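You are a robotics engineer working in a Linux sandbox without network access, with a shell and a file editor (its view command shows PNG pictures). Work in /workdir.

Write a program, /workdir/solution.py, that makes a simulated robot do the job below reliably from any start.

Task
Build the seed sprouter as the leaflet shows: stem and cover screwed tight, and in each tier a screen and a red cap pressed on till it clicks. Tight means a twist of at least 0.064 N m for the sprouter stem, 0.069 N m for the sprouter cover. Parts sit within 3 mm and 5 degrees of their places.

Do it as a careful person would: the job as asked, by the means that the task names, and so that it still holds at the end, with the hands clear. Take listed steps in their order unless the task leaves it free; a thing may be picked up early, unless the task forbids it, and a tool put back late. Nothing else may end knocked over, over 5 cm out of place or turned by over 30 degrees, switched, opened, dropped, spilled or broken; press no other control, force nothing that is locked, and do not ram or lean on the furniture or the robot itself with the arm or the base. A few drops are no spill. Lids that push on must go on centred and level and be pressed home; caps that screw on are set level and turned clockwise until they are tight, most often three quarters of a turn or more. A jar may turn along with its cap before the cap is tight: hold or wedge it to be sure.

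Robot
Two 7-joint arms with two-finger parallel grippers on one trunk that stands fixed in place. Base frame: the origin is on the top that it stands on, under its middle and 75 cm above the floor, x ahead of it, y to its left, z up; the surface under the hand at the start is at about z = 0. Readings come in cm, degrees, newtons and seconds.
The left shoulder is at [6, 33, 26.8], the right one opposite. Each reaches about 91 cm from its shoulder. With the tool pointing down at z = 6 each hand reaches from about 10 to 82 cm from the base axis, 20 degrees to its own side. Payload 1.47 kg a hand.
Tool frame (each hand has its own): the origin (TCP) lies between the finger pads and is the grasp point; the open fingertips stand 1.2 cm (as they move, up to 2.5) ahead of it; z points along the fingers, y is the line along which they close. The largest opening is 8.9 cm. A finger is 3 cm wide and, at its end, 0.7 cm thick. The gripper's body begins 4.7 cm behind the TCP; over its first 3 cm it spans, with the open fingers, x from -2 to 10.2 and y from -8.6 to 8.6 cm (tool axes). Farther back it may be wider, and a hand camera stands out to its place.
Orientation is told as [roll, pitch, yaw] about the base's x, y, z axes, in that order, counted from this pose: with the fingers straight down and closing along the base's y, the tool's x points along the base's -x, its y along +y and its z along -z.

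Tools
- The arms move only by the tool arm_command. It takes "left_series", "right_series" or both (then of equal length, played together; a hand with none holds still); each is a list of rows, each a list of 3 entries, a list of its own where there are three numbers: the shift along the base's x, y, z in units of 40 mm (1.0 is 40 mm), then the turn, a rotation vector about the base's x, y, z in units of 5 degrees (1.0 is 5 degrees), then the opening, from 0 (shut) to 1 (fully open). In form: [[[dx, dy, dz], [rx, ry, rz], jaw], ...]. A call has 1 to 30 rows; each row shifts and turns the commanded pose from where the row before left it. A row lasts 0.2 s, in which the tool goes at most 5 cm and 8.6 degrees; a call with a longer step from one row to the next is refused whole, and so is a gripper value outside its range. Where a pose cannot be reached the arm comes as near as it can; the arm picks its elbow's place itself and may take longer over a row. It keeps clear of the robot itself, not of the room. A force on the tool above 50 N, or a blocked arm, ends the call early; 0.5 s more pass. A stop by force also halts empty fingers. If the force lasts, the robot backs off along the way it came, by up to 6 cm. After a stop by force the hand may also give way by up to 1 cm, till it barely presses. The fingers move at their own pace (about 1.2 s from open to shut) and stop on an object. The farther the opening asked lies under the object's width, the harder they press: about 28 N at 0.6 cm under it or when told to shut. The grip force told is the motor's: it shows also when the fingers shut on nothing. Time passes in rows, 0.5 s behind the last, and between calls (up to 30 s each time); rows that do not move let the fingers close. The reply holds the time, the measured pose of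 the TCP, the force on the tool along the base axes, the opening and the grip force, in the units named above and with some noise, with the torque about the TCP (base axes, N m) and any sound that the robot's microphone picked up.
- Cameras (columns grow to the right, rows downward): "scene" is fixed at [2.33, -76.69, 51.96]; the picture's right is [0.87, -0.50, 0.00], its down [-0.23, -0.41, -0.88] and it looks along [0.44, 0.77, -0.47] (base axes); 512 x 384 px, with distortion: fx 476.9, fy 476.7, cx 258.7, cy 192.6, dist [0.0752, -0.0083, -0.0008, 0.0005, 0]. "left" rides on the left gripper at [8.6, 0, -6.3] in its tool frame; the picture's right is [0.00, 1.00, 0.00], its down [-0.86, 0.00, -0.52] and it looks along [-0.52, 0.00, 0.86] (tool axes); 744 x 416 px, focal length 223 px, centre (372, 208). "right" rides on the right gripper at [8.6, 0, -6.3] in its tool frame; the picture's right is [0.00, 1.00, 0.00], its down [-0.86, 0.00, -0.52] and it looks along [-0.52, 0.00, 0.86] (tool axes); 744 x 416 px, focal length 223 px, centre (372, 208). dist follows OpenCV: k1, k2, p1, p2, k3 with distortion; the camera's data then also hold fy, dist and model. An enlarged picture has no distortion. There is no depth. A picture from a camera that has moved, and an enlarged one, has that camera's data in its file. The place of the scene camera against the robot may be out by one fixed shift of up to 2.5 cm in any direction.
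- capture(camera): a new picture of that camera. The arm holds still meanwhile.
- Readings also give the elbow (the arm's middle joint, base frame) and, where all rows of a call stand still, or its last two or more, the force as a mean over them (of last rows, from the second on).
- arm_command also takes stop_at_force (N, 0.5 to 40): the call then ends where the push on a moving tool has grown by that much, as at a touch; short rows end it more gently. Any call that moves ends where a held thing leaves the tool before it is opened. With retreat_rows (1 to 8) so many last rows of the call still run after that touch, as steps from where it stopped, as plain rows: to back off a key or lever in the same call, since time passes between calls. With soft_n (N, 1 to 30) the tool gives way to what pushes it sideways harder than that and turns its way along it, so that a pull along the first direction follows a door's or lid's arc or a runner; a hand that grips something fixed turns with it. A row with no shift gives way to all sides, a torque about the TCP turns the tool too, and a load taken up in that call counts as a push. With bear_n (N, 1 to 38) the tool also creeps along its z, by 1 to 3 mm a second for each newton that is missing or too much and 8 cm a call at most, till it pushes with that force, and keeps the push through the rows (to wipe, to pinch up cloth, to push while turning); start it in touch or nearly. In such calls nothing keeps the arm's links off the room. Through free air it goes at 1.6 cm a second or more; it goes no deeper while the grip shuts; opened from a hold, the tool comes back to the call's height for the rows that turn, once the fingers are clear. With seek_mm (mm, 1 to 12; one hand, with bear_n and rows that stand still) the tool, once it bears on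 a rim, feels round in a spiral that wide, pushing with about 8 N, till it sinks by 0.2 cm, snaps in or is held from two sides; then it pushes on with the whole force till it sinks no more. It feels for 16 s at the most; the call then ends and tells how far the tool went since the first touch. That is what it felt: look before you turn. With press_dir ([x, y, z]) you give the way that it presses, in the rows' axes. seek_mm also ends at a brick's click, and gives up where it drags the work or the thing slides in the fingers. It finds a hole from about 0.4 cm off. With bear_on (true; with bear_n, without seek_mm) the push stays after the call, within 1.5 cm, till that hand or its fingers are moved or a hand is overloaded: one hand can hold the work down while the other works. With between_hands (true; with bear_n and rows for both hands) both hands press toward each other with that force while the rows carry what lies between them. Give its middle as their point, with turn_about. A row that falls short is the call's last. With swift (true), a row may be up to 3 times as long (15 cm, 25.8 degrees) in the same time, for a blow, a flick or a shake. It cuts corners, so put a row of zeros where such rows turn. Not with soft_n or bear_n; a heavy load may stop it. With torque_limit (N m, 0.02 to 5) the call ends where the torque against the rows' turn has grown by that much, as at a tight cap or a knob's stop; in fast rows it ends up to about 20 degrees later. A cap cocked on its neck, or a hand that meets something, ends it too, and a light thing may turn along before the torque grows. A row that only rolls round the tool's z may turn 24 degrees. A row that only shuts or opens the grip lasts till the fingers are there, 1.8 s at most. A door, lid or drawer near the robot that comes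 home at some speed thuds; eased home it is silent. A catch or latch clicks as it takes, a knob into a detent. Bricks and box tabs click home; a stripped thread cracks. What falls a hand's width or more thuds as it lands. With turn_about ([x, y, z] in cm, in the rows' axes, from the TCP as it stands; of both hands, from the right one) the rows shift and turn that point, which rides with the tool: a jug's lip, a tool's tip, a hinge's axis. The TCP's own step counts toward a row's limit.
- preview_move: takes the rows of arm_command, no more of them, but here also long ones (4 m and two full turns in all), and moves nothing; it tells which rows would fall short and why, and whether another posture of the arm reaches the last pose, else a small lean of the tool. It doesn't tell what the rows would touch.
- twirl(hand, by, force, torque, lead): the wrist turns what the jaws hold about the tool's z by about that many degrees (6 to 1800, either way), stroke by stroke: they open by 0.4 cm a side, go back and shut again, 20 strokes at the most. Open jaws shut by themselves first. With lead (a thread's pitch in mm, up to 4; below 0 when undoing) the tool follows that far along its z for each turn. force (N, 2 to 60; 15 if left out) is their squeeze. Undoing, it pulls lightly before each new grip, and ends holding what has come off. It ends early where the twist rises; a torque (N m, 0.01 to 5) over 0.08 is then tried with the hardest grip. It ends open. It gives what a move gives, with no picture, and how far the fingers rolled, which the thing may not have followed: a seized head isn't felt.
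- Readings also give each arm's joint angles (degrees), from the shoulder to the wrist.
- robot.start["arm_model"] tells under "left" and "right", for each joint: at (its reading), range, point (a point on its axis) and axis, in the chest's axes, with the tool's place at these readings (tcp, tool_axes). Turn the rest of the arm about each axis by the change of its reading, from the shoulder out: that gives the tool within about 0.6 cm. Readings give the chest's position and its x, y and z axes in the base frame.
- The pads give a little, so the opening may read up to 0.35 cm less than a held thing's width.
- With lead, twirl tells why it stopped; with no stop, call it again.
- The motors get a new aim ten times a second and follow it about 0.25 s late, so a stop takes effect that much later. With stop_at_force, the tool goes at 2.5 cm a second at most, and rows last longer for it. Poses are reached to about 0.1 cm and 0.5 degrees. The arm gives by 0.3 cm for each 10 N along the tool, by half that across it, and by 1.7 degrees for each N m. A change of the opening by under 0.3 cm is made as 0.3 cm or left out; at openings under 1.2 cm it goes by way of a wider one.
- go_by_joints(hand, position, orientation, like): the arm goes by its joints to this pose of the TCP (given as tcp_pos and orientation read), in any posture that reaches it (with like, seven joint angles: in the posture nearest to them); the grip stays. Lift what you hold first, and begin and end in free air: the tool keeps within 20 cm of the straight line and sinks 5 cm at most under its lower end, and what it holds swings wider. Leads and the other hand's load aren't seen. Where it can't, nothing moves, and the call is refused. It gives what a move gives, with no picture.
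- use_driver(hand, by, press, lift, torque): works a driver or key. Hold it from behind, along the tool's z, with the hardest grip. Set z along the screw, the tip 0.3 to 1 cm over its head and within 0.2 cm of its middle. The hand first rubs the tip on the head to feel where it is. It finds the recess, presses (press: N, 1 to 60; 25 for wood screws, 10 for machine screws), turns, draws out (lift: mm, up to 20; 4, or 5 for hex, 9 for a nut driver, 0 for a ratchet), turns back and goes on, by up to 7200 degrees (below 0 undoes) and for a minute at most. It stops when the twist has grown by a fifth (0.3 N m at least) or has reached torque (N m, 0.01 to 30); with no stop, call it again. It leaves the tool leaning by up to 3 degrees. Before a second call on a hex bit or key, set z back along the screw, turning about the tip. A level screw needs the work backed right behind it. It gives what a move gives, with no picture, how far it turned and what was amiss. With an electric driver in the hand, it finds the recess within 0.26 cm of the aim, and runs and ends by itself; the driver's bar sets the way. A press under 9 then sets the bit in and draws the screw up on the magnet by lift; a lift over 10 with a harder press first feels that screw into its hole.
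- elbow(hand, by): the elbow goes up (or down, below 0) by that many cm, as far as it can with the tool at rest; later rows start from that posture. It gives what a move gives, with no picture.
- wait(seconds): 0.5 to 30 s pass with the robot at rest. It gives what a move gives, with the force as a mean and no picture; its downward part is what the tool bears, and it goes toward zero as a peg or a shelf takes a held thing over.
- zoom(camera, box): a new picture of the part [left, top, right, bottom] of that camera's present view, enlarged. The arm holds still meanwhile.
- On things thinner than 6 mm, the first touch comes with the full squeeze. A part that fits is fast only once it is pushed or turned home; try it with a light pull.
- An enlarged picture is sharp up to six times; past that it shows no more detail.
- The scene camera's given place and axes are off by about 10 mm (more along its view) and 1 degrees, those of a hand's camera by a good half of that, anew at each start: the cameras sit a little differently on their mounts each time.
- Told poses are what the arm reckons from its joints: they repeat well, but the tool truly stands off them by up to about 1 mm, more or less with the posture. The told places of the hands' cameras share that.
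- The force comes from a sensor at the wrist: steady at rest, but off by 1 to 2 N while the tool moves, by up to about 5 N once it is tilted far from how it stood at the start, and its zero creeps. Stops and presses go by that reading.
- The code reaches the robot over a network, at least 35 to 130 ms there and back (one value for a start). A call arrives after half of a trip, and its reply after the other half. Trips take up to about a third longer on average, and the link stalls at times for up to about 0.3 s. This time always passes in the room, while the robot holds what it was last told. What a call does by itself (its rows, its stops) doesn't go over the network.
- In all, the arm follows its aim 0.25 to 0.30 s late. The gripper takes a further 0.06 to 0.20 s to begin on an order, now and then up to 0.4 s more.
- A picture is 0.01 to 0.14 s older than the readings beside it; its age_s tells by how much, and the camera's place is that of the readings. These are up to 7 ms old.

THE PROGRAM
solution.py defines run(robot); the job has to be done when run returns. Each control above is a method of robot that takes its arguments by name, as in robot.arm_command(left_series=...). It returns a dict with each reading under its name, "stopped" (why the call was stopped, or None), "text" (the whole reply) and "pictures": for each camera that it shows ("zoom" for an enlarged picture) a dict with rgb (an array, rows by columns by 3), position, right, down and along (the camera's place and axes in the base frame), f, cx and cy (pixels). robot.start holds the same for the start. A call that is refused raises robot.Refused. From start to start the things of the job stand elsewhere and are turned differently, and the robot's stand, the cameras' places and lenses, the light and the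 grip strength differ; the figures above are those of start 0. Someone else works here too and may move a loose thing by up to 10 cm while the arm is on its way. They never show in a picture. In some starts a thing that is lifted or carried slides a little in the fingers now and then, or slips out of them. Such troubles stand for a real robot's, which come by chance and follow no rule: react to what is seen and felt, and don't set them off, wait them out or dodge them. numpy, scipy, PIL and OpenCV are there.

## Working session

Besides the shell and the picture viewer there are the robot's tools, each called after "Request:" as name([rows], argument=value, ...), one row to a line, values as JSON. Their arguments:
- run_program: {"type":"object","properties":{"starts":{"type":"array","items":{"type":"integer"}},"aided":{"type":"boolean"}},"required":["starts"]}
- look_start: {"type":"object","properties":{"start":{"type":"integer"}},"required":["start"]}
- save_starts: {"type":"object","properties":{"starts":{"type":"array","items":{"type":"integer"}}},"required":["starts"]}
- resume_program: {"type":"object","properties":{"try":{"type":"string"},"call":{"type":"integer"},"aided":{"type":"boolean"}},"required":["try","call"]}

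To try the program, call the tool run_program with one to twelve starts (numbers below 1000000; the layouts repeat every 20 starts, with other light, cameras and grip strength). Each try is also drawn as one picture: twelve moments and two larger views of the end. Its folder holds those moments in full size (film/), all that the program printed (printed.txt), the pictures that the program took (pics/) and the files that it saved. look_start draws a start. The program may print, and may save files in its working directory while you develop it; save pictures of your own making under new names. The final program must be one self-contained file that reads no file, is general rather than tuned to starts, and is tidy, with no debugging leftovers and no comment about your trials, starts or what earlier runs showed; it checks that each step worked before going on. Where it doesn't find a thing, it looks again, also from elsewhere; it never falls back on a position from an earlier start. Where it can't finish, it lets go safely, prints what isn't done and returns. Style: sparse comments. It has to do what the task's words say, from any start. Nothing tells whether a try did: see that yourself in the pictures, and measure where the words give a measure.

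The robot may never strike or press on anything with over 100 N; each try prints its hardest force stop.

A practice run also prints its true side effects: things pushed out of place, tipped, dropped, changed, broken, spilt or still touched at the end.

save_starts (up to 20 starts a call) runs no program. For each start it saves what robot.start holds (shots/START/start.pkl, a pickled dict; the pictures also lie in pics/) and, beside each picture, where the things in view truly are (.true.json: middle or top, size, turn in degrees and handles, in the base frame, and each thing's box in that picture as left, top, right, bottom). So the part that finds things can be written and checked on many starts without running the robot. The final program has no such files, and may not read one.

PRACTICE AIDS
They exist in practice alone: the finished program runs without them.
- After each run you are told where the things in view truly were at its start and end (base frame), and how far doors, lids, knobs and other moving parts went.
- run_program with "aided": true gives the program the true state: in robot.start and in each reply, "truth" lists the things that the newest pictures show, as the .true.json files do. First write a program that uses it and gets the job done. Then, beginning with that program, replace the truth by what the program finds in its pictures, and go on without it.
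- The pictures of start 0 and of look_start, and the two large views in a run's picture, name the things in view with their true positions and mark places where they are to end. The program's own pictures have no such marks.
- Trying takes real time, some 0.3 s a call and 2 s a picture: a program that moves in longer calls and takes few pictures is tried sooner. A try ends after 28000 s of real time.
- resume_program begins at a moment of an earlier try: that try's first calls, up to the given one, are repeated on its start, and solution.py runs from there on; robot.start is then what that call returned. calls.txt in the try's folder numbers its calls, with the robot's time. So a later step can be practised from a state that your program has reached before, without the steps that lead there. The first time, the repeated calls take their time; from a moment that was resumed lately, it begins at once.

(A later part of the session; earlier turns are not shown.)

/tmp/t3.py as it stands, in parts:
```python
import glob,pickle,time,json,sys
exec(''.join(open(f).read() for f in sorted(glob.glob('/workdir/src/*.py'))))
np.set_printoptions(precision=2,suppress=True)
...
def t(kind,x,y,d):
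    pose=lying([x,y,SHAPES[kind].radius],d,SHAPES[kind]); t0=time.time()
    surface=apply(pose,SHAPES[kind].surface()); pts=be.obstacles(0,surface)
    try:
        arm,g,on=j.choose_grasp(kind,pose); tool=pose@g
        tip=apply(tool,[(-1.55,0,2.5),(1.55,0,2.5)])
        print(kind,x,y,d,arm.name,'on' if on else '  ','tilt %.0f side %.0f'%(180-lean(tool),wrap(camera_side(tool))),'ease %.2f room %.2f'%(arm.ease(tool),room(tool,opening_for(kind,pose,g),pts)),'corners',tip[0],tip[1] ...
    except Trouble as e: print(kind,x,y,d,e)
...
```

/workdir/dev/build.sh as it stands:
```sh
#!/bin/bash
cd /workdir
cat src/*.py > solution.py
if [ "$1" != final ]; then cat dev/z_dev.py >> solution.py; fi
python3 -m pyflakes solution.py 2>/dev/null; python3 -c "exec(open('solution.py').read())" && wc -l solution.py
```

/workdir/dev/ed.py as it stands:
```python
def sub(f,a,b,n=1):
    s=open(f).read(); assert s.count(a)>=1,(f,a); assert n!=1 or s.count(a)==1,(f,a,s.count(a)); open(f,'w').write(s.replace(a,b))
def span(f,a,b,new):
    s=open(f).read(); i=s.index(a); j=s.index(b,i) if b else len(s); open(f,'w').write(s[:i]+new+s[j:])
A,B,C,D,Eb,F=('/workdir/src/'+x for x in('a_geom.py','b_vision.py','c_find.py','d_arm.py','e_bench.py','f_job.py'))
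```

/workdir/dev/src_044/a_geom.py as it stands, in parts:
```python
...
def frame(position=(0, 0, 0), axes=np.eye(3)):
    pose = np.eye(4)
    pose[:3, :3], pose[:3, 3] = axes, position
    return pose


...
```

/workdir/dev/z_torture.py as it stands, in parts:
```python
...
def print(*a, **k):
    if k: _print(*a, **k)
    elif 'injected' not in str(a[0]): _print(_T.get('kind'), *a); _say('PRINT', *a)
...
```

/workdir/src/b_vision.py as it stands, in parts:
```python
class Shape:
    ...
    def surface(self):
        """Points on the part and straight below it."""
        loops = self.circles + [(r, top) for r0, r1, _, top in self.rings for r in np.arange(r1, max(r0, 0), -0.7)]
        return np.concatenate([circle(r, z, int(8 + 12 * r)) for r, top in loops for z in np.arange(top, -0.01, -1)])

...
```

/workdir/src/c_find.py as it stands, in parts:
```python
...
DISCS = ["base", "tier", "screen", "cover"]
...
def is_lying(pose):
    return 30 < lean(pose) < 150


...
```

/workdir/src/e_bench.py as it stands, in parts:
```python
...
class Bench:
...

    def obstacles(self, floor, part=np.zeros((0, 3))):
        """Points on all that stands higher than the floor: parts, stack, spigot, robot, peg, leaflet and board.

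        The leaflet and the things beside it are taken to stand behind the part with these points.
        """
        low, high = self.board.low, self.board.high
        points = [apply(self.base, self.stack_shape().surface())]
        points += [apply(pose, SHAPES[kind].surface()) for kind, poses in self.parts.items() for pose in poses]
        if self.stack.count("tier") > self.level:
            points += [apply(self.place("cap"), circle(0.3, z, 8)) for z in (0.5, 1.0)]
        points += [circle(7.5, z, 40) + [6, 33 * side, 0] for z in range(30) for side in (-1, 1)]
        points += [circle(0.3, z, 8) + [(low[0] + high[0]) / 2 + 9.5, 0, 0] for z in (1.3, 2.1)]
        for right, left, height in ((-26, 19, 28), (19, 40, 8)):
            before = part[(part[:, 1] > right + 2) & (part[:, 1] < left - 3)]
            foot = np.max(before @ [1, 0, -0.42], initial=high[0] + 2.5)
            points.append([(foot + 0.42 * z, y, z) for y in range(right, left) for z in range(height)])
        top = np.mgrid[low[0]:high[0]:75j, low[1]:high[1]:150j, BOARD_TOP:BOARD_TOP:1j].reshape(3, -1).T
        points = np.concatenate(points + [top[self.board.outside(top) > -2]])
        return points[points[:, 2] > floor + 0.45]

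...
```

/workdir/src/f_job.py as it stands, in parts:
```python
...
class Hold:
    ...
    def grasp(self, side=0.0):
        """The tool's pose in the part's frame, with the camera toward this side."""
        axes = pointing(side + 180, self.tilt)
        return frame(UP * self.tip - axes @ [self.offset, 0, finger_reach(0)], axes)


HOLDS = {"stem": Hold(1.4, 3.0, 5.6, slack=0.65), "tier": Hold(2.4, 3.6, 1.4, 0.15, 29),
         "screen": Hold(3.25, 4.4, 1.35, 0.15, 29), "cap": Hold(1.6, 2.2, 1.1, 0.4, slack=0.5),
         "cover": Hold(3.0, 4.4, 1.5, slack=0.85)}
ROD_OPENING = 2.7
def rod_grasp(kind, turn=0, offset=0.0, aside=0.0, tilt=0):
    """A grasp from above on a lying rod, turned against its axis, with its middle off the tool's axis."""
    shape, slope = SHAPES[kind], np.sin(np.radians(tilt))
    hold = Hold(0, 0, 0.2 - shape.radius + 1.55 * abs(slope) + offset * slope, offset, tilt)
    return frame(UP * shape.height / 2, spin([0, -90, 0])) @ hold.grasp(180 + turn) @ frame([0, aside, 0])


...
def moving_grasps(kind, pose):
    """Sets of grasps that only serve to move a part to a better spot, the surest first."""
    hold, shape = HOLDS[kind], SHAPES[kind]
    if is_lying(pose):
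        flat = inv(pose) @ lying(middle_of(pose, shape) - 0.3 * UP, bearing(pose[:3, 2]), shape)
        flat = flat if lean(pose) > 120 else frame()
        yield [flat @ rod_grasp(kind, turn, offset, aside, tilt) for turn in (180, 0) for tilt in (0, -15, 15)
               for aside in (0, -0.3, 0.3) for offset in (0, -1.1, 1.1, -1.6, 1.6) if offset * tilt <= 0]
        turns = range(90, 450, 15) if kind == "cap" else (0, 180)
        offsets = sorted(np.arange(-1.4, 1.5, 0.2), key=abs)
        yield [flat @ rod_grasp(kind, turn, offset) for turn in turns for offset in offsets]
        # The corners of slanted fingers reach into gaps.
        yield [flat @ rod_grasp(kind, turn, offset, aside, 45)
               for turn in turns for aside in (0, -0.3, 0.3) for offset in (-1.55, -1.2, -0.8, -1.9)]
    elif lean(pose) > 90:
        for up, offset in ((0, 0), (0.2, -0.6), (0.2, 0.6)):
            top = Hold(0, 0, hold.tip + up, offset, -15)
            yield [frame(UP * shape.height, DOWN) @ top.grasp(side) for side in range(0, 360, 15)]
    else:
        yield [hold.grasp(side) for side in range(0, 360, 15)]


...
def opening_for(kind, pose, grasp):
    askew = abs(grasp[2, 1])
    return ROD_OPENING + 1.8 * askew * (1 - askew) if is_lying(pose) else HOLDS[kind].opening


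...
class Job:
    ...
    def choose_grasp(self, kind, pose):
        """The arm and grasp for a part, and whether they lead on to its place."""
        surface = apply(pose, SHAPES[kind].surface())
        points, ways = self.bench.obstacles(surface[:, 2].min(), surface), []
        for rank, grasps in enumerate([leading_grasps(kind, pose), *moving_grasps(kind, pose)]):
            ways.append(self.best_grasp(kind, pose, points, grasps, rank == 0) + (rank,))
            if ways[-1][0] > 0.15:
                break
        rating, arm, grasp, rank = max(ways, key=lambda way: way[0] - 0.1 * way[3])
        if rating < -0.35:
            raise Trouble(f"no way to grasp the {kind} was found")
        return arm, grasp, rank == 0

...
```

```bash
cd /workdir && N=$(grep -n "left the tool" runs/048_start0/dev.txt | head -1 | cut -d: -f1); sed -n "$((N-7)),$((N))p" runs/048_start0/dev.txt | cut -c1-170;  N=$(grep -n "met something" runs/048_start0/dev.txt | head -1 | cut -d: -f1); sed -n "$((N-7)),$((N))p" runs/048_start0/dev.txt | cut -c1-170; cat >> /tmp/t3.py <<'E'
print()
be.parts['stem']=[frame([49.5,0,.9])]
for a in ((56.6,-5,130),(56.6,-5,50),(56.6,-15,130),(56.2,-15,50),(56.2,-15,130),(56.2,-15,30)): t('cap',*a)
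E
python3 /tmp/t3.py | tail -6
```

```text
 142  327.9 FIT 4 pick cap v [38] m 0.65 d [ 0.02 -0.   -0.02] turn 0.1 err [ 0.08 -0.   -0.02] true [31.0, -13.1, 1.7] yaw -74.0 tilt 90
 143  329.0   l arm_c 2  [ 29.57 -13.54   6.58] [ 0.2 -0.1 16.2] F [-0.1  0.   0.5] w 2.68
 144  332.0   l arm_c 12 {'stop_at_force': 7} [ 29.59 -13.55   3.6 ] [ 0.2 -0.1 16.2] F [-0.5  0.2  0.2] w 2.68
 145  333.2   l arm_c 1  [ 29.59 -13.55   3.6 ] [ 0.2 -0.1 16.2] F [-0.4  0.4  0.3] w 1.57
 146  334.8   l arm_c 5  [ 29.53 -13.55   6.59] [ 0.2 -0.1 16.2] F [-0.1  0.4  0.4] w 1.57
 147  338.7   l arm_c 8  [ 29.51 -13.51  23.11] [ 0.2 -0.1 16.2] F [-0.1  0.  -0.1] w 1.57
 148  341.3   l go_by 0  [41.41 24.87 23.04] [ -0.1  -0.1 150. ] F [-0.1  0.   0.2] w 1.57 q [ 16. -20.  -3. 137.  -1.  64. -16.]
 149  343.2   l arm_c 10  [41.44 24.88 10.11] [ -0.1  -0.1 149.9] F [-0.2  0.3  0.4] w 0.0 >> heard: thud | stopped in row 7 (left hand): the held thing left the tool; th
 183  411.1 == pick right cap
 184  418.4   r go_by 0  [ 30.99 -31.44  23.03] [ 0.  44.8 74.8] F [ 0.8 -0.3 -0.6] w 8.87 q [ 13. -20.  18. 141. -25.  91. 140.]
 185  420.1   r arm_c 1  [ 31.01 -31.43  23.04] [ 0.1 44.8 74.8] F [ 1.  -0.3 -0.5] w 2.75
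 186  427.3   r arm_c 10 {'stop_at_force': 7} [ 30.98 -31.47   6.98] [ 0.1 44.9 74.8] F [ 0.7 -0.6 -0.5] w 2.75
 187  427.3 FIT 6 pick cap v [48] m 0.78 d [-0.09 -0.02  0.08] turn 0.4 err [-0.03 -0.08  0.08] true [31.1, -32.1, 1.7] yaw 57.0 tilt 89
 188  428.4   r arm_c 2  [ 30.95 -31.53   7.1 ] [ 0.  44.8 74.8] F [ 0.6 -0.6 -0.3] w 2.75
 189  430.9   r arm_c 12 {'stop_at_force': 7} [ 30.94 -31.54   5.13] [ 0.1 44.9 74.8] F [ 0.7 -0.4 -0.4] w 2.75 >> TOUCH10
 189  430.9 TROUBLE pick the right hand met something on its way
cap 56.6 -5 130 right    tilt 45 side 25 ease 1.00 room -0.01 corners [56.5  -5.38  0.2 ] [58.49 -4.45  2.39] 0.5s
cap 56.6 -5 50 no way to grasp the cap was found
cap 56.6 -15 130 right    tilt 45 side -5 ease 1.00 room 0.16 corners [ 56.1  -14.65   0.2 ] [ 58.28 -14.85   2.39] 0.5s
cap 56.2 -15 50 right    tilt 45 side 5 ease 1.00 room 0.17 corners [ 56.17 -14.7    0.2 ] [ 58.36 -14.51   2.39] 0.5s
cap 56.2 -15 130 right    tilt 45 side -5 ease 1.00 room 0.17 corners [ 56.17 -15.3    0.2 ] [ 58.36 -15.49   2.39] 0.5s
cap 56.2 -15 30 right    tilt 45 side 0 ease 1.00 room 0.24 corners [ 56.2 -15.    0.2] [ 58.39 -15.     2.39] 0.5s
```

```bash
cd /workdir && cat > /tmp/e4.py <<'E'
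exec(open('dev/ed.py').read())
sub(F,'''        yield [flat @ rod_grasp(kind, turn, offset, aside, 45)
               for turn in turns for aside in (0, -0.3, 0.3) for offset in (-1.55, -1.2, -0.8, -1.9)]
''','''        yield [flat @ rod_grasp(kind, turn, offset, tilt=45) for turn in turns for offset in (-1.55, -1.2, -0.8, -1.9)]
''')
sub(F,'''    askew = abs(grasp[2, 1])
    return ROD_OPENING + 1.8 * askew * (1 - askew) if is_lying(pose) else HOLDS[kind].opening
''','''    askew = abs(grasp[2, 1]) * norm(grasp[:2, 1])
    return ROD_OPENING + 1.2 * askew if is_lying(pose) else HOLDS[kind].opening
''')
E
python3 /tmp/e4.py; awk 'length>120' src/*.py; dev/build.sh; python3 /tmp/t3.py | cut -c1-90; python3 dev/plan.py > /tmp/plan_new.txt 2>&1; sed 's#/workdir/src/#/workdir/dev/src_044/#' dev/plan.py > /tmp/plan_old.py; python3 /tmp/plan_old.py > /tmp/plan_old.txt 2>&1; diff <(sed 's/[0-9.]*s$//' /tmp/plan_old.txt) <(sed 's/[0-9.]*s$//' /tmp/plan_new.txt) | cut -c1-330 | head -30
```

```text
1670 solution.py
cap 57.2 13.2 7 left    tilt 45 side 7 ease 1.00 room 0.26 corners [56.67 13.14  0.2 ] [58
cap 56.6 0 0 left    tilt 45 side -0 ease 1.00 room 0.26 corners [56.07  0.    0.2 ] [58.2
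cap 56.6 0 180 left    tilt 45 side -0 ease 1.00 room 0.26 corners [56.07  0.    0.2 ] [58
cap 56.1 0 0 left    tilt 45 side -0 ease 1.00 room 0.28 corners [56.1  0.   0.2] [58.29 -
cap 57 0 90 right    tilt 45 side -0 ease 1.00 room 0.07 corners [56.47  0.    0.2 ] [58.6
cap 57 0 -90 left    tilt 45 side 0 ease 1.00 room 0.07 corners [56.47  0.    0.2 ] [58.66
cap 55.85 5 90 left    tilt 45 side -0 ease 1.00 room 0.28 corners [56.1  5.   0.2] [58.29
cap 56.6 -10 45 right    tilt 45 side 0 ease 1.00 room 0.26 corners [ 56.07 -10.     0.2 ]
cap 56.5 -10 120 right    tilt 45 side 0 ease 1.00 room 0.20 corners [ 56.25 -10.     0.2 
cap 56.5 10 200 left    tilt 45 side 5 ease 1.00 room 0.10 corners [56.25  9.98  0.2 ] [58
cap 57.8 3.4 68 right    tilt 0 side 173 ease 0.16 room 0.23 corners [58.54  3.31  0.2 ] [
cap 59 3 80 left    tilt 0 side -175 ease 0.33 room 0.72 corners [59.15  3.01  0.2 ] [56.0
cap 58.5 25 30 left    tilt 0 side 0 ease 1.00 room 0.84 corners [55.95 25.    0.2 ] [59.0
cap 6.5 -4 30 right    tilt 45 side -180 ease 0.04 room 3.00 corners [ 7.03 -4.    0.2 ] [
cap 7.8 -10.4 100 right    tilt 45 side 175 ease 0.25 room 3.00 corners [  8.33 -10.45   0
cap 10 1.1 70 left    tilt 45 side 175 ease 0.62 room 3.00 corners [10.53  1.05  0.2 ] [8.
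cap 12.9 -27.9 0 no way to grasp the cap was found
cap 12.9 -27.9 90 no way to grasp the cap was found
cap 67.4 -27.9 0 right    tilt 45 side 60 ease 1.00 room 0.84 corners [ 67.13 -28.36   0.2
cap 67.4 -27.9 90 right    tilt 45 side 60 ease 1.00 room 0.84 corners [ 67.13 -28.36   0.
cap 24.1 5 90 left    tilt 0 side 180 ease 0.93 room 0.75 corners [24.25  5.    0.2 ] [21.
stem 56.9 -2.3 90 no way to grasp the stem was found
stem 10 0 0 left    tilt 15 side -0 ease 0.16 room 3.00 corners [8.5 0.  1. ] [11.5 -0.   
stem 10 0 90 left on tilt 0 side -90 ease -0.17 room 3.00 corners [10.    0.35  0.2 ] [10.
stem 12 -10 45 right    tilt 15 side 45 ease 0.43 room 3.00 corners [ 11.15 -11.27   1.  ]
stem 24.2 20 90 no way to grasp the stem was found

cap 56.6 -5 130 no way to grasp the cap was found
cap 56.6 -5 50 no way to grasp the cap was found
cap 56.6 -15 130 right    tilt 45 side -5 ease 1.00 room 0.13 corners [ 56.07 -14.95   0.2
cap 56.2 -15 50 right    tilt 45 side 5 ease 1.00 room 0.11 corners [ 56.2 -15.    0.2] [ 
cap 56.2 -15 130 right    tilt 45 side -5 ease 1.00 room 0.11 corners [ 56.2 -15.    0.2] 
cap 56.2 -15 30 right    tilt 45 side 0 ease 1.00 room 0.24 corners [ 56.2 -15.    0.2] [ 
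1,2c1,2
< 0 2s stL e1.0 r3.0 | tiL e0.7 r1.9 p1.0 s40 | scR e1.0 r3.0 p0.9 s-25 | caR e1.0 r1.1 | PUT[ 31.5 -13.7] | caR e1.0 r3.0 | tiL e0.4 r3.0 p1.0 s60 | scR e0.7 r3.0 p1.0 s-45 | caR e1.0 r3.0 | tiL e1.0 r3.0 p0.9 s25 | scR e0.6 r2.3 p0.6 s-10 | caR e-0.2 r0.1 | PUT[ 31.  -29.8] | caR e0.9 r3.0 | coL e1.0 r2.9
< 1 2s stL e1.0 r2.6 | tiL e1.0 r3.0 p0.9 s25 | scR e1.0 r3.0 p0.9 s-25 | caR e1.0 r1.3 | tiL e0.8 r3.0 p1.0 s40 | scR e1.0 r3.0 p0.9 s-25 | caR e1.0 r0.9 | PUT[ 31.  -23.4] | caR e1.0 r3.0 | tiL e1.0 r1.1 p1.0 s135 | PUT[46.  28.8] | tiL e0.8 r3.0 p1.0 s35 | scR e0.5 r3.0 p1.0 s-50 | caR e1.0 r0.4 | PUT[ 49.  -29.8] | caR e1.0 
---
> 0 2s stL e1.0 r3.0 | tiL e0.7 r1.9 p1.0 s40 | scR e1.0 r3.0 p0.9 s-25 | caR e1.0 r1.1 | PUT[ 31.5 -13.7] | caR e1.0 r3.0 | tiR e0.5 r3.0 p1.0 s-50 | scR e0.7 r3.0 p1.0 s-45 | caR e1.0 r3.0 | tiL e1.0 r3.0 p0.9 s25 | scR e0.6 r2.3 p0.6 s-10 | caR e0.5 r0.5 | PUT[ 31.  -29.8] | caR e0.9 r3.0 | coL e1.0 r2.9
> 1 1s stL e1.0 r2.6 | tiL e1.0 r3.0 p0.9 s25 | scR e1.0 r3.0 p0.9 s-25 | caR e1.0 r1.3 | tiL e0.8 r3.0 p1.0 s40 | scR e1.0 r3.0 p0.9 s-25 | caR e1.0 r0.9 | PUT[ 31.  -23.4] | caR e1.0 r3.0 | tiL e0.5 r-0.5 p1.0 s55 | scR e0.5 r3.0 p1.0 s-50 | caR e1.0 r0.4 | PUT[ 49.  -29.8] | caR e1.0 r3.0 | coL e1.0 r2.9
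7c7
< 6 1s stL e1.0 r3.0 | tiL e0.7 r1.9 p1.0 s40 | scR e0.7 r0.9 p1.0 s-40 | caR e1.0 r1.7 | tiL e0.8 r3.0 p0.9 s25 | scR e0.7 r3.0 p0.9 s-25 | caR e1.0 r0.9 | PUT[ 30.1 -13.3] | caL e0.9 r2.7 | tiL e1.0 r0.9 p0.7 s15 | scR e1.0 r3.0 p0.9 s-25 | caR e1.0 r1.3 | coL e-0.0 r1.6
---
> 6 1s stL e1.0 r3.0 | tiL e0.7 r1.9 p1.0 s40 | scR e0.7 r0.9 p1.0 s-40 | caR e1.0 r1.7 | tiL e0.8 r3.0 p0.9 s25 | scR e0.7 r3.0 p0.9 s-25 | caR e1.0 r0.9 | PUT[ 30.1 -13.3] | caL e0.9 r2.7 | tiL e1.0 r0.4 p0.9 s25 | scR e1.0 r3.0 p0.9 s-25 | caR e1.0 r1.3 | coL e-0.0 r1.6
10c10
< 9 1s stL e1.0 r3.0 | tiL e1.0 r3.0 p0.9 s25 | scR e0.7 r2.9 p1.0 s-50 | caL e1.0 r0.3 | tiL e0.3 r3.0 p0.2 s-10 | scR e0.9 r3.0 p0.9 s-25 | caL e1.0 r2.3 | tiL e1.0 r0.4 p0.4 s0 | scR e0.5 r3.0 p1.0 s-50 | caR e0.8 r0.3 | coL e1.0 r3.0
---
> 9 0s stL e1.0 r3.0 | tiL e1.0 r3.0 p0.9 s25 | scR e0.7 r2.9 p1.0 s-50 | caL e1.0 r0.3 | tiL e0.3 r3.0 p0.2 s-10 | scR e0.9 r3.0 p0.9 s-25 | caL e1.0 r2.3 | tiL e0.8 r0.3 p0.6 s10 | scR e0.5 r3.0 p1.0 s-50 | caR e0.8 r0.3 | coL e1.0 r3.0
14c14
< 13 3s stL e1.0 r3.0 | tiL e0.7 r1.9 p1.0 s40 | scR e0.7 r1.8 p1.0 s-40 | caR e1.0 r1.4 | PUT[ 31.5 -13.7] | caR e1.0 r3.0 | tiL e0.3 r3.0 p0.3 s-5 | scR e0.9 r3.0 p1.0 s-30 | caR e1.0 r0.8 | PUT[ 49.  -10.6] | caR e1.0 r3.0 | tiL e1.0 r3.0 p0.9 s25 | scR e1.0 r3.0 p0.9 s-25 | caR e-0.2 r1.0 | PUT[ 31.  -29.8] | caR e0.9 r3.0 |
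---
> 13 2s stL e1.0 r3.0 | tiL e0.7 r1.9 p1.0 s40 | scR e0.7 r1.8 p1.0 s-40 | caR e1.0 r1.4 | PUT[ 31.5 -13.7] | caR e1.0 r3.0 | tiR e0.5 r3.0 p0.7 s-15 | scR e0.9 r3.0 p1.0 s-30 | caR e1.0 r0.8 | PUT[ 49.  -10.6] | caR e1.0 r3.0 | tiL e1.0 r3.0 p0.9 s25 | scR e1.0 r3.0 p0.9 s-25 | caR e0.3 r1.2 | PUT[ 31.  -29.8] | caR e0.9 r3.0 |
17,18c17,18
< 16 2s stL e1.0 r3.0 | tiL e1.0 r3.0 p0.9 s25 | scR e0.7 r1.8 p1.0 s-40 | caL e1.0 r1.2 | PUT[ 45.1 -10.1] | caL e0.7 r2.3 | tiL e0.7 r3.0 p0.5 s5 | scR e0.3 r1.8 p1.0 s-165 | PUT[46. 16.] | scL e0.7 r2.8 p1.0 s40 | caR e0.2 r2.1 | tiL e1.0 r1.1 p1.0 s135 | PUT[46. 32.] | tiL e0.7 r3.0 p1.0 s35 | scR e1.0 r3.0 p0.9 s-25 | caR e
< 17 1s stL e1.0 r3.0 | tiR e1.0 r3.0 p0.9 s-25 | scL e1.0 r0.8 p0.9 s25 | caR e1.0 r1.2 | tiL e0.9 r3.0 p0.9 s25 | scR e1.0 r1.0 p0.9 s-25 | caR e1.0 r3.0 | tiL e1.0 r0.4 p0.4 s0 | scR e1.0 r3.0 p0.9 s-25 | caR e0.9 r0.8 | PUT[ 31.  -23.4] | caR e1.0 r3.0 | coL e0.4 r3.0
---
> 16 1s stL e1.0 r3.0 | tiL e1.0 r3.0 p0.9 s25 | scR e0.7 r1.8 p1.0 s-40 | caL e1.0 r1.2 | PUT[ 45.1 -10.1] | caL e0.7 r2.3 | tiL e0.7 r3.0 p0.5 s5 | scR e0.4 r1.6 p-0.3 s60 | PUT[ 40. -16.] | scR e1.0 r1.7 p0.9 s-25 | caR e0.2 r2.1 | tiL e0.9 r-1.0 p1.0 s45 | scR e1.0 r3.0 p0.9 s-25 | caR e1.0 r3.0 | coL e1.0 r3.0
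> 17 1s stL e1.0 r3.0 | tiR e1.0 r3.0 p0.9 s-25 | scL e1.0 r0.8 p0.9 s25 | caR e1.0 r1.2 | tiL e0.9 r3.0 p0.9 s25 | scR e1.0 r1.0 p0.9 s-25 | caR e1.0 r3.0 | tiL e0.9 r-0.2 p0.8 s20 | scR e1.0 r3.0 p0.9 s-25 | caR e0.9 r0.9 | PUT[ 31.  -23.4] | caR e1.0 r3.0 | coL e0.4 r3.0
```

```bash
cd /workdir && cat > /tmp/e5.py <<'E'
exec(open('dev/ed.py').read())
sub(F,'''        points, ways = self.bench.obstacles(surface[:, 2].min(), surface), []
''','''        points, ways = self.bench.obstacles(surface[:, 2].min(), () if kind in DISCS else surface), []
''')
sub(Eb,"def obstacles(self, floor, part=np.zeros((0, 3))):","def obstacles(self, floor, part=()):")
sub(Eb,'''            before = part[(part[:, 1] > right + 2) & (part[:, 1] < left - 3)]
            foot = np.max(before @ [1, 0, -0.42], initial=high[0] + 2.5)
''','''            foot = max([high[0] + 2.5] + [x - 0.42 * z for x, y, z in part if right + 2 < y < left - 3])
''')
E
python3 /tmp/e5.py; awk 'length>120' src/*.py; python3 /tmp/t3.py | cut -c1-70 | sed -n '1p;11,13p'; python3 dev/plan.py 2>&1 | grep -c "r-"; dev/build.sh final; cp -r src dev/src_049
```

```text
cap 57.2 13.2 7 left    tilt 45 side 7 ease 1.00 room 0.26 corners [56
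cap 57.8 3.4 68 right    tilt 0 side 173 ease 0.16 room 0.23 corners [
cap 59 3 80 left    tilt 0 side -175 ease 0.33 room 0.72 corners [59.1
cap 58.5 25 30 left    tilt 0 side 0 ease 1.00 room 0.84 corners [55.9
0
1570 solution.py
```

Request:
run_program(starts=[300,301,302,303,304,305,306,307,308,309])

```text
start 300: the program ran to its end; ended at 1154 s after 508 calls; force stops 0; side effects: none; picture: runs/049_start300/film.png
truly, at the start (base frame, cm): sprouter tier middle [47.5, 15.5, 2.4], turned -90.0 degrees; seed screen middle [42.0, -14.3, 2.0], turned -178.0 degrees; sprouter tier middle [51.2, 33.5, 2.4], turned 82.0 degrees; seed screen middle [48.5, -29.8, 2.0], turned -18.0 degrees; sprouter tier middle [27.8, 29.9, 2.4], turned -98.0 degrees; seed screen middle [21.5, -18.8, 1.6], turned 94.0 degrees; sprouter stem middle [49.5, 0.0, 6.0], turned -90.0 degrees; siphon cap middle [22.4, -30.2, 0.8], turned -172.0 degrees; siphon cap middle [23.9, -10.0, 0.8], turned 88.0 degrees; siphon cap middle [50.3, -7.7, 1.7], turned -175.0 degrees; sprouter cover middle [32.5, 15.5, 2.5], turned -90.0 degrees; sprouter leaflet middle [68.9, -4.2, 13.3], turned -93.0 degrees; sprouter work board middle [40.0, 0.0, 1.1], turned -90.0 degrees; sprouter base middle [35.0, 0.0, 3.0], turned -90.0 degrees
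truly, at the end (base frame, cm): sprouter tier middle [35.2, -0.3, 5.4], turned -89.0 degrees; seed screen middle [35.2, -0.2, 5.3], turned -90.0 degrees; sprouter tier middle [35.2, -0.3, 11.4], turned -88.0 degrees; seed screen middle [35.2, -0.4, 11.3], turned -88.0 degrees; sprouter tier middle [35.2, -0.3, 8.4], turned -91.0 degrees; seed screen middle [35.2, -0.3, 8.3], turned -91.0 degrees; sprouter stem middle [35.2, -0.3, 9.0], turned -50.0 degrees; siphon cap middle [31.6, -0.4, 11.5], turned -153.0 degrees; siphon cap middle [31.6, -0.3, 5.5], turned 25.0 degrees; siphon cap middle [31.6, -0.2, 8.5], turned 9.0 degrees; sprouter cover middle [35.2, -0.3, 14.5], turned -66.0 degrees
The sprouter is built.

start 301: the program ran to its end; ended at 1290 s after 584 calls; force stops 0; side effects: none; picture: runs/049_start301/film.png
truly, at the start (base frame, cm): sprouter tier middle [49.6, 11.3, 2.4], turned 109.0 degrees; seed screen middle [49.9, -15.4, 2.0], turned -172.0 degrees; sprouter tier middle [54.5, 26.4, 2.4], turned -99.0 degrees; seed screen middle [47.5, -28.5, 2.0], turned -90.0 degrees; sprouter tier middle [28.0, 29.9, 2.4], turned 124.0 degrees; seed screen middle [33.2, -18.5, 2.0], turned -135.0 degrees; sprouter stem middle [49.5, 0.0, 6.0], turned -90.0 degrees; siphon cap middle [22.2, -23.7, 0.8], turned 96.0 degrees; siphon cap middle [20.9, -2.8, 0.8], turned -172.0 degrees; siphon cap middle [57.7, -28.8, 0.8], turned 44.0 degrees; sprouter cover middle [32.5, 15.5, 2.5], turned -90.0 degrees; sprouter base middle [35.0, 0.0, 3.0], turned -90.0 degrees; sprouter work board middle [40.0, 0.0, 1.1], turned -90.0 degrees; sprouter leaflet middle [67.5, -4.0, 13.3], turned -90.0 degrees
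truly, at the end (base frame, cm): sprouter tier middle [35.2, -0.3, 5.4], turned -88.0 degrees; seed screen middle [35.0, -0.4, 8.3], turned -88.0 degrees; sprouter tier middle [35.1, -0.3, 11.4], turned -88.0 degrees; seed screen middle [35.1, -0.4, 11.3], turned -88.0 degrees; sprouter tier middle [35.1, -0.3, 8.4], turned -88.0 degrees; seed screen middle [35.2, -0.3, 5.3], turned -88.0 degrees; sprouter stem middle [35.2, -0.3, 9.0], turned -43.0 degrees; siphon cap middle [31.5, -0.4, 8.5], turned 17.0 degrees; siphon cap middle [31.6, -0.4, 5.5], turned -16.0 degrees; siphon cap middle [31.5, -0.4, 11.5], turned -170.0 degrees; sprouter cover middle [35.2, -0.3, 14.5], turned -67.0 degrees
Looking again: stopped in row 6 (right hand): the held thing left the tool; the commanded pose is now the measured one.
Looking again: stopped in row 7 (right hand): the held thing left the tool; the commanded pose is now the measured one.
The sprouter is built.

start 302: the program ran to its end; ended at 1198 s after 532 calls; force stops 0; side effects: none; picture: runs/049_start302/film.png
truly, at the start (base frame, cm): sprouter tier middle [41.5, 15.5, 2.4], turned -139.0 degrees; seed screen middle [45.6, -16.0, 2.0], turned -108.0 degrees; sprouter tier middle [47.0, 32.3, 2.4], turned 93.0 degrees; seed screen middle [47.5, -28.5, 2.0], turned -90.0 degrees; sprouter tier middle [33.0, 30.0, 2.4], turned -90.0 degrees; seed screen middle [25.3, -17.4, 2.0], turned 52.0 degrees; sprouter stem middle [49.5, 0.0, 6.0], turned -90.0 degrees; siphon cap middle [23.2, -29.9, 0.8], turned 164.0 degrees; siphon cap middle [23.6, 1.7, 0.8], turned 50.0 degrees; siphon cap middle [50.8, -6.8, 1.7], turned -153.0 degrees; sprouter cover middle [22.1, 15.6, 2.2], turned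 -88.0 degrees; sprouter leaflet middle [67.5, -4.0, 13.3], turned -90.0 degrees; sprouter base middle [35.0, 0.0, 3.0], turned -90.0 degrees; sprouter work board middle [40.0, 0.0, 1.1], turned -90.0 degrees; orange t-shirt middle [73.6, 29.3, 3.2], its own corners (two of the hem, then the upper outer ends) [[75.0, 21.1, 0.2], [73.2, 27.9, 0.2], [83.9, 33.9, 0.1], [66.1, 23.6, 0.1]], the middle of its top edge [76.1, 37.0, 0.6], 19% lying open
truly, at the end (base frame, cm): sprouter tier middle [35.3, -0.2, 5.4], turned -93.0 degrees; seed screen middle [35.3, -0.2, 5.3], turned -93.0 degrees; sprouter tier middle [35.2, -0.2, 11.4], turned -89.0 degrees; seed screen middle [35.2, -0.2, 11.3], turned -89.0 degrees; sprouter tier middle [35.3, -0.2, 8.4], turned -91.0 degrees; seed screen middle [35.3, -0.2, 8.3], turned -90.0 degrees; sprouter stem middle [35.3, -0.2, 9.0], turned -132.0 degrees; siphon cap middle [31.7, -0.1, 8.5], turned 9.0 degrees; sprouter cover middle [35.3, -0.2, 14.5], turned -111.0 degrees
The sprouter is built.

start 303: the program ran to its end; ended at 1224 s after 541 calls; force stops 0; side effects: none; picture: runs/049_start303/film.png
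truly, at the start (base frame, cm): sprouter tier middle [49.0, 8.7, 2.4], turned 98.0 degrees; seed screen middle [49.6, -10.4, 2.0], turned 71.0 degrees; sprouter tier middle [47.7, 32.3, 2.4], turned -170.0 degrees; seed screen middle [49.5, -28.9, 2.0], turned -131.0 degrees; seed screen middle [33.0, -28.5, 2.0], turned -90.0 degrees; sprouter stem middle [49.5, 0.0, 6.0], turned -90.0 degrees; siphon cap middle [30.3, -18.9, 1.7], turned 124.0 degrees; siphon cap middle [21.9, -11.7, 0.8], turned -49.0 degrees; siphon cap middle [39.6, -9.4, 1.7], turned 134.0 degrees; sprouter cover middle [32.5, 15.5, 2.5], turned -90.0 degrees; sprouter work board middle [40.0, 0.0, 1.1], turned -90.0 degrees; sprouter base middle [35.0, 0.0, 3.0], turned -90.0 degrees; sprouter leaflet middle [67.5, -4.0, 13.3], turned -90.0 degrees; orange t-shirt middle [73.6, 29.3, 3.2], its own corners (two of the hem, then the upper outer ends) [[75.0, 21.1, 0.2], [73.2, 27.9, 0.2], [83.9, 33.9, 0.1], [66.1, 23.6, 0.1]], the middle of its top edge [76.1, 37.0, 0.6], 19% lying open
truly, at the end (base frame, cm): sprouter tier middle [35.1, -0.2, 5.4], turned -88.0 degrees; seed screen middle [35.1, -0.2, 5.3], turned -88.0 degrees; sprouter tier middle [35.1, -0.2, 11.4], turned -91.0 degrees; seed screen middle [35.2, -0.2, 11.3], turned -90.0 degrees; sprouter tier middle [35.1, -0.3, 8.4], turned -91.0 degrees; seed screen middle [35.1, -0.2, 8.3], turned -90.0 degrees; sprouter stem middle [35.1, -0.2, 9.0], turned -49.0 degrees; siphon cap middle [31.5, -0.2, 11.5], turned -14.0 degrees; siphon cap middle [31.5, -0.2, 8.5], turned -1.0 degrees; siphon cap middle [31.5, -0.4, 5.5], turned -7.0 degrees; sprouter cover middle [35.1, -0.2, 14.5], turned 160.0 degrees
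The stem is not home yet.
Looking again: the tier is not where it was expected.
The sprouter is built.

start 304: the program ran to its end; ended at 1190 s after 544 calls; force stops 0; side effects: none; picture: runs/049_start304/film.png
truly, at the start (base frame, cm): sprouter tier middle [43.5, 16.7, 2.4], turned -80.0 degrees; seed screen middle [42.5, -15.0, 2.0], turned -90.0 degrees; sprouter tier middle [42.3, 33.6, 2.4], turned -148.0 degrees; seed screen middle [42.9, -27.4, 2.0], turned -105.0 degrees; sprouter tier middle [28.0, 30.0, 2.4], turned -90.0 degrees; seed screen middle [21.9, -28.1, 2.0], turned 70.0 degrees; sprouter stem middle [44.5, 0.0, 6.0], turned -90.0 degrees; siphon cap middle [15.0, 3.3, 0.8], turned -48.0 degrees; siphon cap middle [15.0, -17.7, 0.8], turned 7.0 degrees; siphon cap middle [30.3, -19.6, 1.7], turned 146.0 degrees; sprouter cover middle [27.5, 15.5, 2.5], turned -90.0 degrees; sprouter leaflet middle [63.8, -4.0, 13.3], turned -90.0 degrees; sprouter work board middle [35.0, 0.0, 1.1], turned -90.0 degrees; sprouter base middle [30.0, 0.0, 3.0], turned -90.0 degrees; orange t-shirt middle [68.6, 29.3, 3.2], its own corners (two of the hem, then the upper outer ends) [[70.0, 21.1, 0.2], [68.2, 27.9, 0.2], [78.9, 34.0, 0.1], [61.1, 23.6, 0.1]], the middle of its top edge [71.1, 37.0, 0.6], 19% lying open
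truly, at the end (base frame, cm): sprouter tier middle [30.1, -0.2, 5.4], turned -89.0 degrees; seed screen middle [30.1, -0.2, 5.3], turned -88.0 degrees; sprouter tier middle [30.1, -0.2, 11.4], turned -90.0 degrees; seed screen middle [30.2, -0.2, 11.3], turned -89.0 degrees; sprouter tier middle [30.2, -0.2, 8.4], turned -91.0 degrees; seed screen middle [30.0, -0.2, 8.3], turned -89.0 degrees; sprouter stem middle [30.1, -0.2, 9.0], turned -54.0 degrees; sprouter cover middle [30.1, -0.2, 14.5], turned -99.0 degrees
Looking again: the tier is not where it was expected.
The sprouter is built.

start 305: the program ran to its end; ended at 1425 s after 632 calls; force stops 0; side effects: none; picture: runs/049_start305/film.png
truly, at the start (base frame, cm): sprouter tier middle [47.5, 15.5, 2.4], turned -90.0 degrees; seed screen middle [47.5, -15.0, 2.0], turned -90.0 degrees; sprouter tier middle [49.4, 33.4, 2.4], turned 155.0 degrees; seed screen middle [48.8, -30.2, 2.0], turned 14.0 degrees; sprouter tier middle [31.3, 24.6, 2.4], turned 138.0 degrees; seed screen middle [30.4, -30.8, 2.0], turned -132.0 degrees; sprouter stem middle [49.5, 0.0, 6.0], turned -90.0 degrees; siphon cap middle [27.1, -15.3, 1.7], turned -118.0 degrees; siphon cap middle [21.2, -9.8, 0.8], turned -122.0 degrees; siphon cap middle [48.3, -3.4, 1.7], turned 137.0 degrees; sprouter cover middle [19.9, 5.1, 2.0], turned 75.0 degrees; sprouter base middle [35.0, 0.0, 3.0], turned -90.0 degrees; sprouter work board middle [40.0, 0.0, 1.1], turned -90.0 degrees; sprouter leaflet middle [67.5, -4.0, 13.3], turned -90.0 degrees; orange t-shirt middle [73.6, 29.3, 3.2], its own corners (two of the hem, then the upper outer ends) [[75.0, 21.1, 0.2], [73.2, 27.9, 0.2], [83.9, 33.9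, 0.1], [66.1, 23.6, 0.1]], the middle of its top edge [76.1, 37.0, 0.6], 19% lying open
truly, at the end (base frame, cm): sprouter tier middle [35.7, 0.3, 5.4], turned -91.0 degrees; seed screen middle [35.7, 0.3, 5.3], turned -90.0 degrees; sprouter tier middle [35.7, 0.3, 11.4], turned -91.0 degrees; seed screen middle [35.7, 0.2, 11.3], turned -91.0 degrees; sprouter tier middle [35.7, 0.3, 8.4], turned -91.0 degrees; seed screen middle [35.7, 0.2, 8.3], turned -92.0 degrees; sprouter stem middle [35.7, 0.3, 9.0], turned -128.0 degrees; siphon cap middle [32.1, 0.4, 8.5], turned 7.0 degrees; siphon cap middle [32.1, 0.3, 11.5], turned 168.0 degrees; siphon cap middle [32.1, 0.4, 5.5], turned 11.0 degrees; sprouter cover middle [35.7, 0.3, 14.5], turned -37.0 degrees
Looking again: stopped in row 5 (left hand): the held thing left the tool; the commanded pose is now the measured one.
Looking again: stopped in row 5 (left hand): the held thing left the tool; the commanded pose is now the measured one.
The tier is not home yet.
Looking again: the left arm fell short of its aim.
The sprouter is built.

start 306: the program ran to its end; ended at 1049 s after 483 calls; force stops 0; side effects: none; picture: runs/049_start306/film.png
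truly, at the start (base frame, cm): sprouter tier middle [47.5, 15.5, 2.4], turned -90.0 degrees; seed screen middle [48.9, -16.5, 2.0], turned -90.0 degrees; sprouter tier middle [53.3, 33.3, 2.4], turned 165.0 degrees; seed screen middle [45.1, -31.8, 2.0], turned 49.0 degrees; sprouter tier middle [35.5, 28.0, 2.4], turned 2.0 degrees; seed screen middle [24.5, -28.3, 1.9], turned 34.0 degrees; sprouter stem middle [49.5, 0.0, 6.0], turned -90.0 degrees; siphon cap middle [21.0, -6.0, 0.8], turned -139.0 degrees; siphon cap middle [23.7, -11.5, 0.8], turned -1.0 degrees; siphon cap middle [54.5, -30.0, 1.7], turned -146.0 degrees; sprouter cover middle [19.4, 18.9, 1.6], turned -153.0 degrees; sprouter base middle [35.0, 0.0, 3.0], turned -90.0 degrees; sprouter work board middle [40.0, 0.0, 1.1], turned -90.0 degrees; sprouter leaflet middle [69.3, -4.5, 13.3], turned -93.0 degrees
truly, at the end (base frame, cm): sprouter tier middle [35.1, -0.3, 5.4], turned -89.0 degrees; seed screen middle [35.2, -0.4, 5.3], turned -89.0 degrees; sprouter tier middle [35.1, -0.3, 11.4], turned -91.0 degrees; seed screen middle [35.1, -0.3, 11.3], turned -91.0 degrees; sprouter tier middle [35.0, -0.3, 8.4], turned -89.0 degrees; seed screen middle [35.1, -0.4, 8.3], turned -90.0 degrees; sprouter stem middle [35.1, -0.3, 9.0], turned -50.0 degrees; siphon cap middle [31.5, -0.4, 5.5], turned -1.0 degrees; siphon cap middle [31.4, -0.3, 8.5], turned -8.0 degrees; siphon cap middle [31.5, -0.2, 11.5], turned 24.0 degrees; sprouter cover middle [35.1, -0.3, 14.5], turned 163.0 degrees
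The sprouter is built.

start 307: the program ran to its end; ended at 1187 s after 530 calls; force stops 0; side effects: none; picture: runs/049_start307/film.png
truly, at the start (base frame, cm): sprouter tier middle [47.5, 15.5, 2.4], turned -90.0 degrees; seed screen middle [49.6, -14.6, 2.0], turned -76.0 degrees; sprouter tier middle [40.5, 34.4, 2.4], turned 112.0 degrees; seed screen middle [47.5, -28.5, 2.0], turned -90.0 degrees; sprouter tier middle [23.5, 32.6, 2.2], turned -4.0 degrees; seed screen middle [23.3, -26.4, 1.8], turned -91.0 degrees; sprouter stem middle [49.5, 0.0, 6.0], turned -90.0 degrees; siphon cap middle [26.2, 0.6, 1.7], turned -121.0 degrees; siphon cap middle [28.0, -17.6, 1.7], turned -114.0 degrees; siphon cap middle [44.7, -0.2, 1.7], turned -149.0 degrees; sprouter cover middle [25.3, 17.5, 2.5], turned -71.0 degrees; sprouter base middle [35.0, 0.0, 3.0], turned -90.0 degrees; sprouter work board middle [40.0, 0.0, 1.1], turned -90.0 degrees; sprouter leaflet middle [67.5, -4.0, 13.3], turned -90.0 degrees
truly, at the end (base frame, cm): sprouter tier middle [35.2, -0.1, 5.4], turned -89.0 degrees; seed screen middle [35.3, -0.1, 5.3], turned -89.0 degrees; sprouter tier middle [35.2, -0.1, 11.4], turned -88.0 degrees; seed screen middle [35.2, -0.1, 11.3], turned -88.0 degrees; sprouter tier middle [35.2, -0.1, 8.4], turned -90.0 degrees; seed screen middle [35.3, -0.1, 8.3], turned -89.0 degrees; sprouter stem middle [35.2, -0.1, 9.0], turned -132.0 degrees; siphon cap middle [31.6, -0.1, 8.5], turned -9.0 degrees; siphon cap middle [31.6, -0.2, 11.5], turned 16.0 degrees; siphon cap middle [31.6, -0.1, 5.5], turned -15.0 degrees; sprouter cover middle [35.2, -0.1, 14.5], turned -40.0 degrees
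The sprouter is built.

start 308: the program ran to its end; ended at 1118 s after 506 calls; force stops 0; side effects: none; picture: runs/049_start308/film.png
truly, at the start (base frame, cm): sprouter tier middle [42.5, 15.5, 2.4], turned -90.0 degrees; seed screen middle [39.0, -14.4, 2.0], turned 12.0 degrees; sprouter tier middle [45.0, 33.5, 2.4], turned -4.0 degrees; seed screen middle [40.1, -30.3, 2.0], turned -161.0 degrees; sprouter tier middle [22.5, 32.1, 2.4], turned 109.0 degrees; seed screen middle [21.3, -25.7, 2.0], turned 17.0 degrees; sprouter stem middle [44.5, 0.0, 6.0], turned -90.0 degrees; siphon cap middle [23.8, -15.4, 1.7], turned -113.0 degrees; siphon cap middle [20.7, -5.0, 1.7], turned -134.0 degrees; siphon cap middle [30.5, -26.8, 1.7], turned 90.0 degrees; sprouter cover middle [19.8, 14.1, 2.4], turned -86.0 degrees; sprouter base middle [30.0, 0.0, 3.0], turned -90.0 degrees; sprouter work board middle [35.0, 0.0, 1.1], turned -90.0 degrees; sprouter leaflet middle [62.5, -4.0, 13.3], turned -90.0 degrees; orange t-shirt middle [68.6, 29.3, 3.2], its own corners (two of the hem, then the upper outer ends) [[70.0, 21.1, 0.2], [68.2, 27.9, 0.2], [78.9, 34.0, 0.1], [61.1, 23.6, 0.1]], the middle of its top edge [71.1, 37.0, 0.6], 19% lying open
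truly, at the end (base frame, cm): sprouter tier middle [30.1, -0.3, 5.4], turned -89.0 degrees; seed screen middle [30.1, -0.2, 5.3], turned -89.0 degrees; sprouter tier middle [30.2, -0.2, 11.4], turned -89.0 degrees; seed screen middle [30.2, -0.2, 11.3], turned -89.0 degrees; sprouter tier middle [30.2, -0.2, 8.4], turned -89.0 degrees; seed screen middle [30.2, -0.2, 8.3], turned -89.0 degrees; sprouter stem middle [30.1, -0.2, 9.0], turned -55.0 degrees; siphon cap middle [26.6, -0.3, 8.5], turned -9.0 degrees; siphon cap middle [26.5, -0.3, 5.5], turned 24.0 degrees; siphon cap middle [26.6, -0.3, 11.5], turned 11.0 degrees; sprouter cover middle [30.1, -0.2, 14.5], turned -50.0 degrees
truly, parts that move: white tart box right lid wing turns from 90 (shut) to 0 (open) degrees: 0 at the start, 0 to 0 on the way, 0 at the end; white tart box back wall turns from 90 (shut) to 0 (open) degrees: -0 at the start, -0 to -0 on the way, -0 at the end; white tart box right back ear turns from 90 (shut) to 0 (open) degrees: 0 at the start, 0 to 0 on the way, 0 at the end; white tart box right side turns from 90 (shut) to 0 (open) degrees: 0 at the start, 0 to 0 on the way, 0 at the end; white tart box front wall turns from 90 (shut) to 0 (open) degrees: -0 at the start, -0 to -0 on the way, -0 at the end
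Looking again: the screen is not where it was expected.
The sprouter is built.

start 309: the program ran to its end; ended at 1112 s after 499 calls; force stops 0; side effects: none; picture: runs/049_start309/film.png
truly, at the start (base frame, cm): sprouter tier middle [46.9, 16.9, 2.4], turned 25.0 degrees; seed screen middle [45.5, -15.7, 2.0], turned -78.0 degrees; sprouter tier middle [53.4, 33.0, 2.4], turned -167.0 degrees; seed screen middle [47.5, -28.5, 2.0], turned -90.0 degrees; sprouter tier middle [23.8, 32.4, 2.2], turned 12.0 degrees; seed screen middle [32.9, -30.6, 2.0], turned 22.0 degrees; sprouter stem middle [49.5, 0.0, 6.0], turned -90.0 degrees; siphon cap middle [21.3, 3.9, 0.8], turned 81.0 degrees; siphon cap middle [19.7, -1.5, 0.8], turned -20.0 degrees; siphon cap middle [54.7, -3.5, 1.7], turned -170.0 degrees; sprouter cover middle [24.3, 15.0, 2.4], turned 108.0 degrees; sprouter base middle [35.0, 0.0, 3.0], turned -90.0 degrees; sprouter work board middle [40.0, 0.0, 1.1], turned -90.0 degrees; sprouter leaflet middle [68.8, -4.1, 13.3], turned -92.0 degrees
truly, at the end (base frame, cm): sprouter tier middle [35.3, 0.0, 5.4], turned -89.0 degrees; seed screen middle [35.3, 0.0, 5.3], turned -89.0 degrees; sprouter tier middle [35.3, -0.1, 11.4], turned -90.0 degrees; seed screen middle [35.4, -0.1, 11.3], turned -89.0 degrees; sprouter tier middle [35.3, -0.1, 8.4], turned -89.0 degrees; seed screen middle [35.4, 0.0, 8.3], turned -89.0 degrees; sprouter stem middle [35.3, -0.1, 9.0], turned -132.0 degrees; siphon cap middle [31.7, -0.1, 11.5], turned 10.0 degrees; sprouter cover middle [35.3, -0.1, 14.5], turned 142.0 degrees
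The sprouter is built.
```

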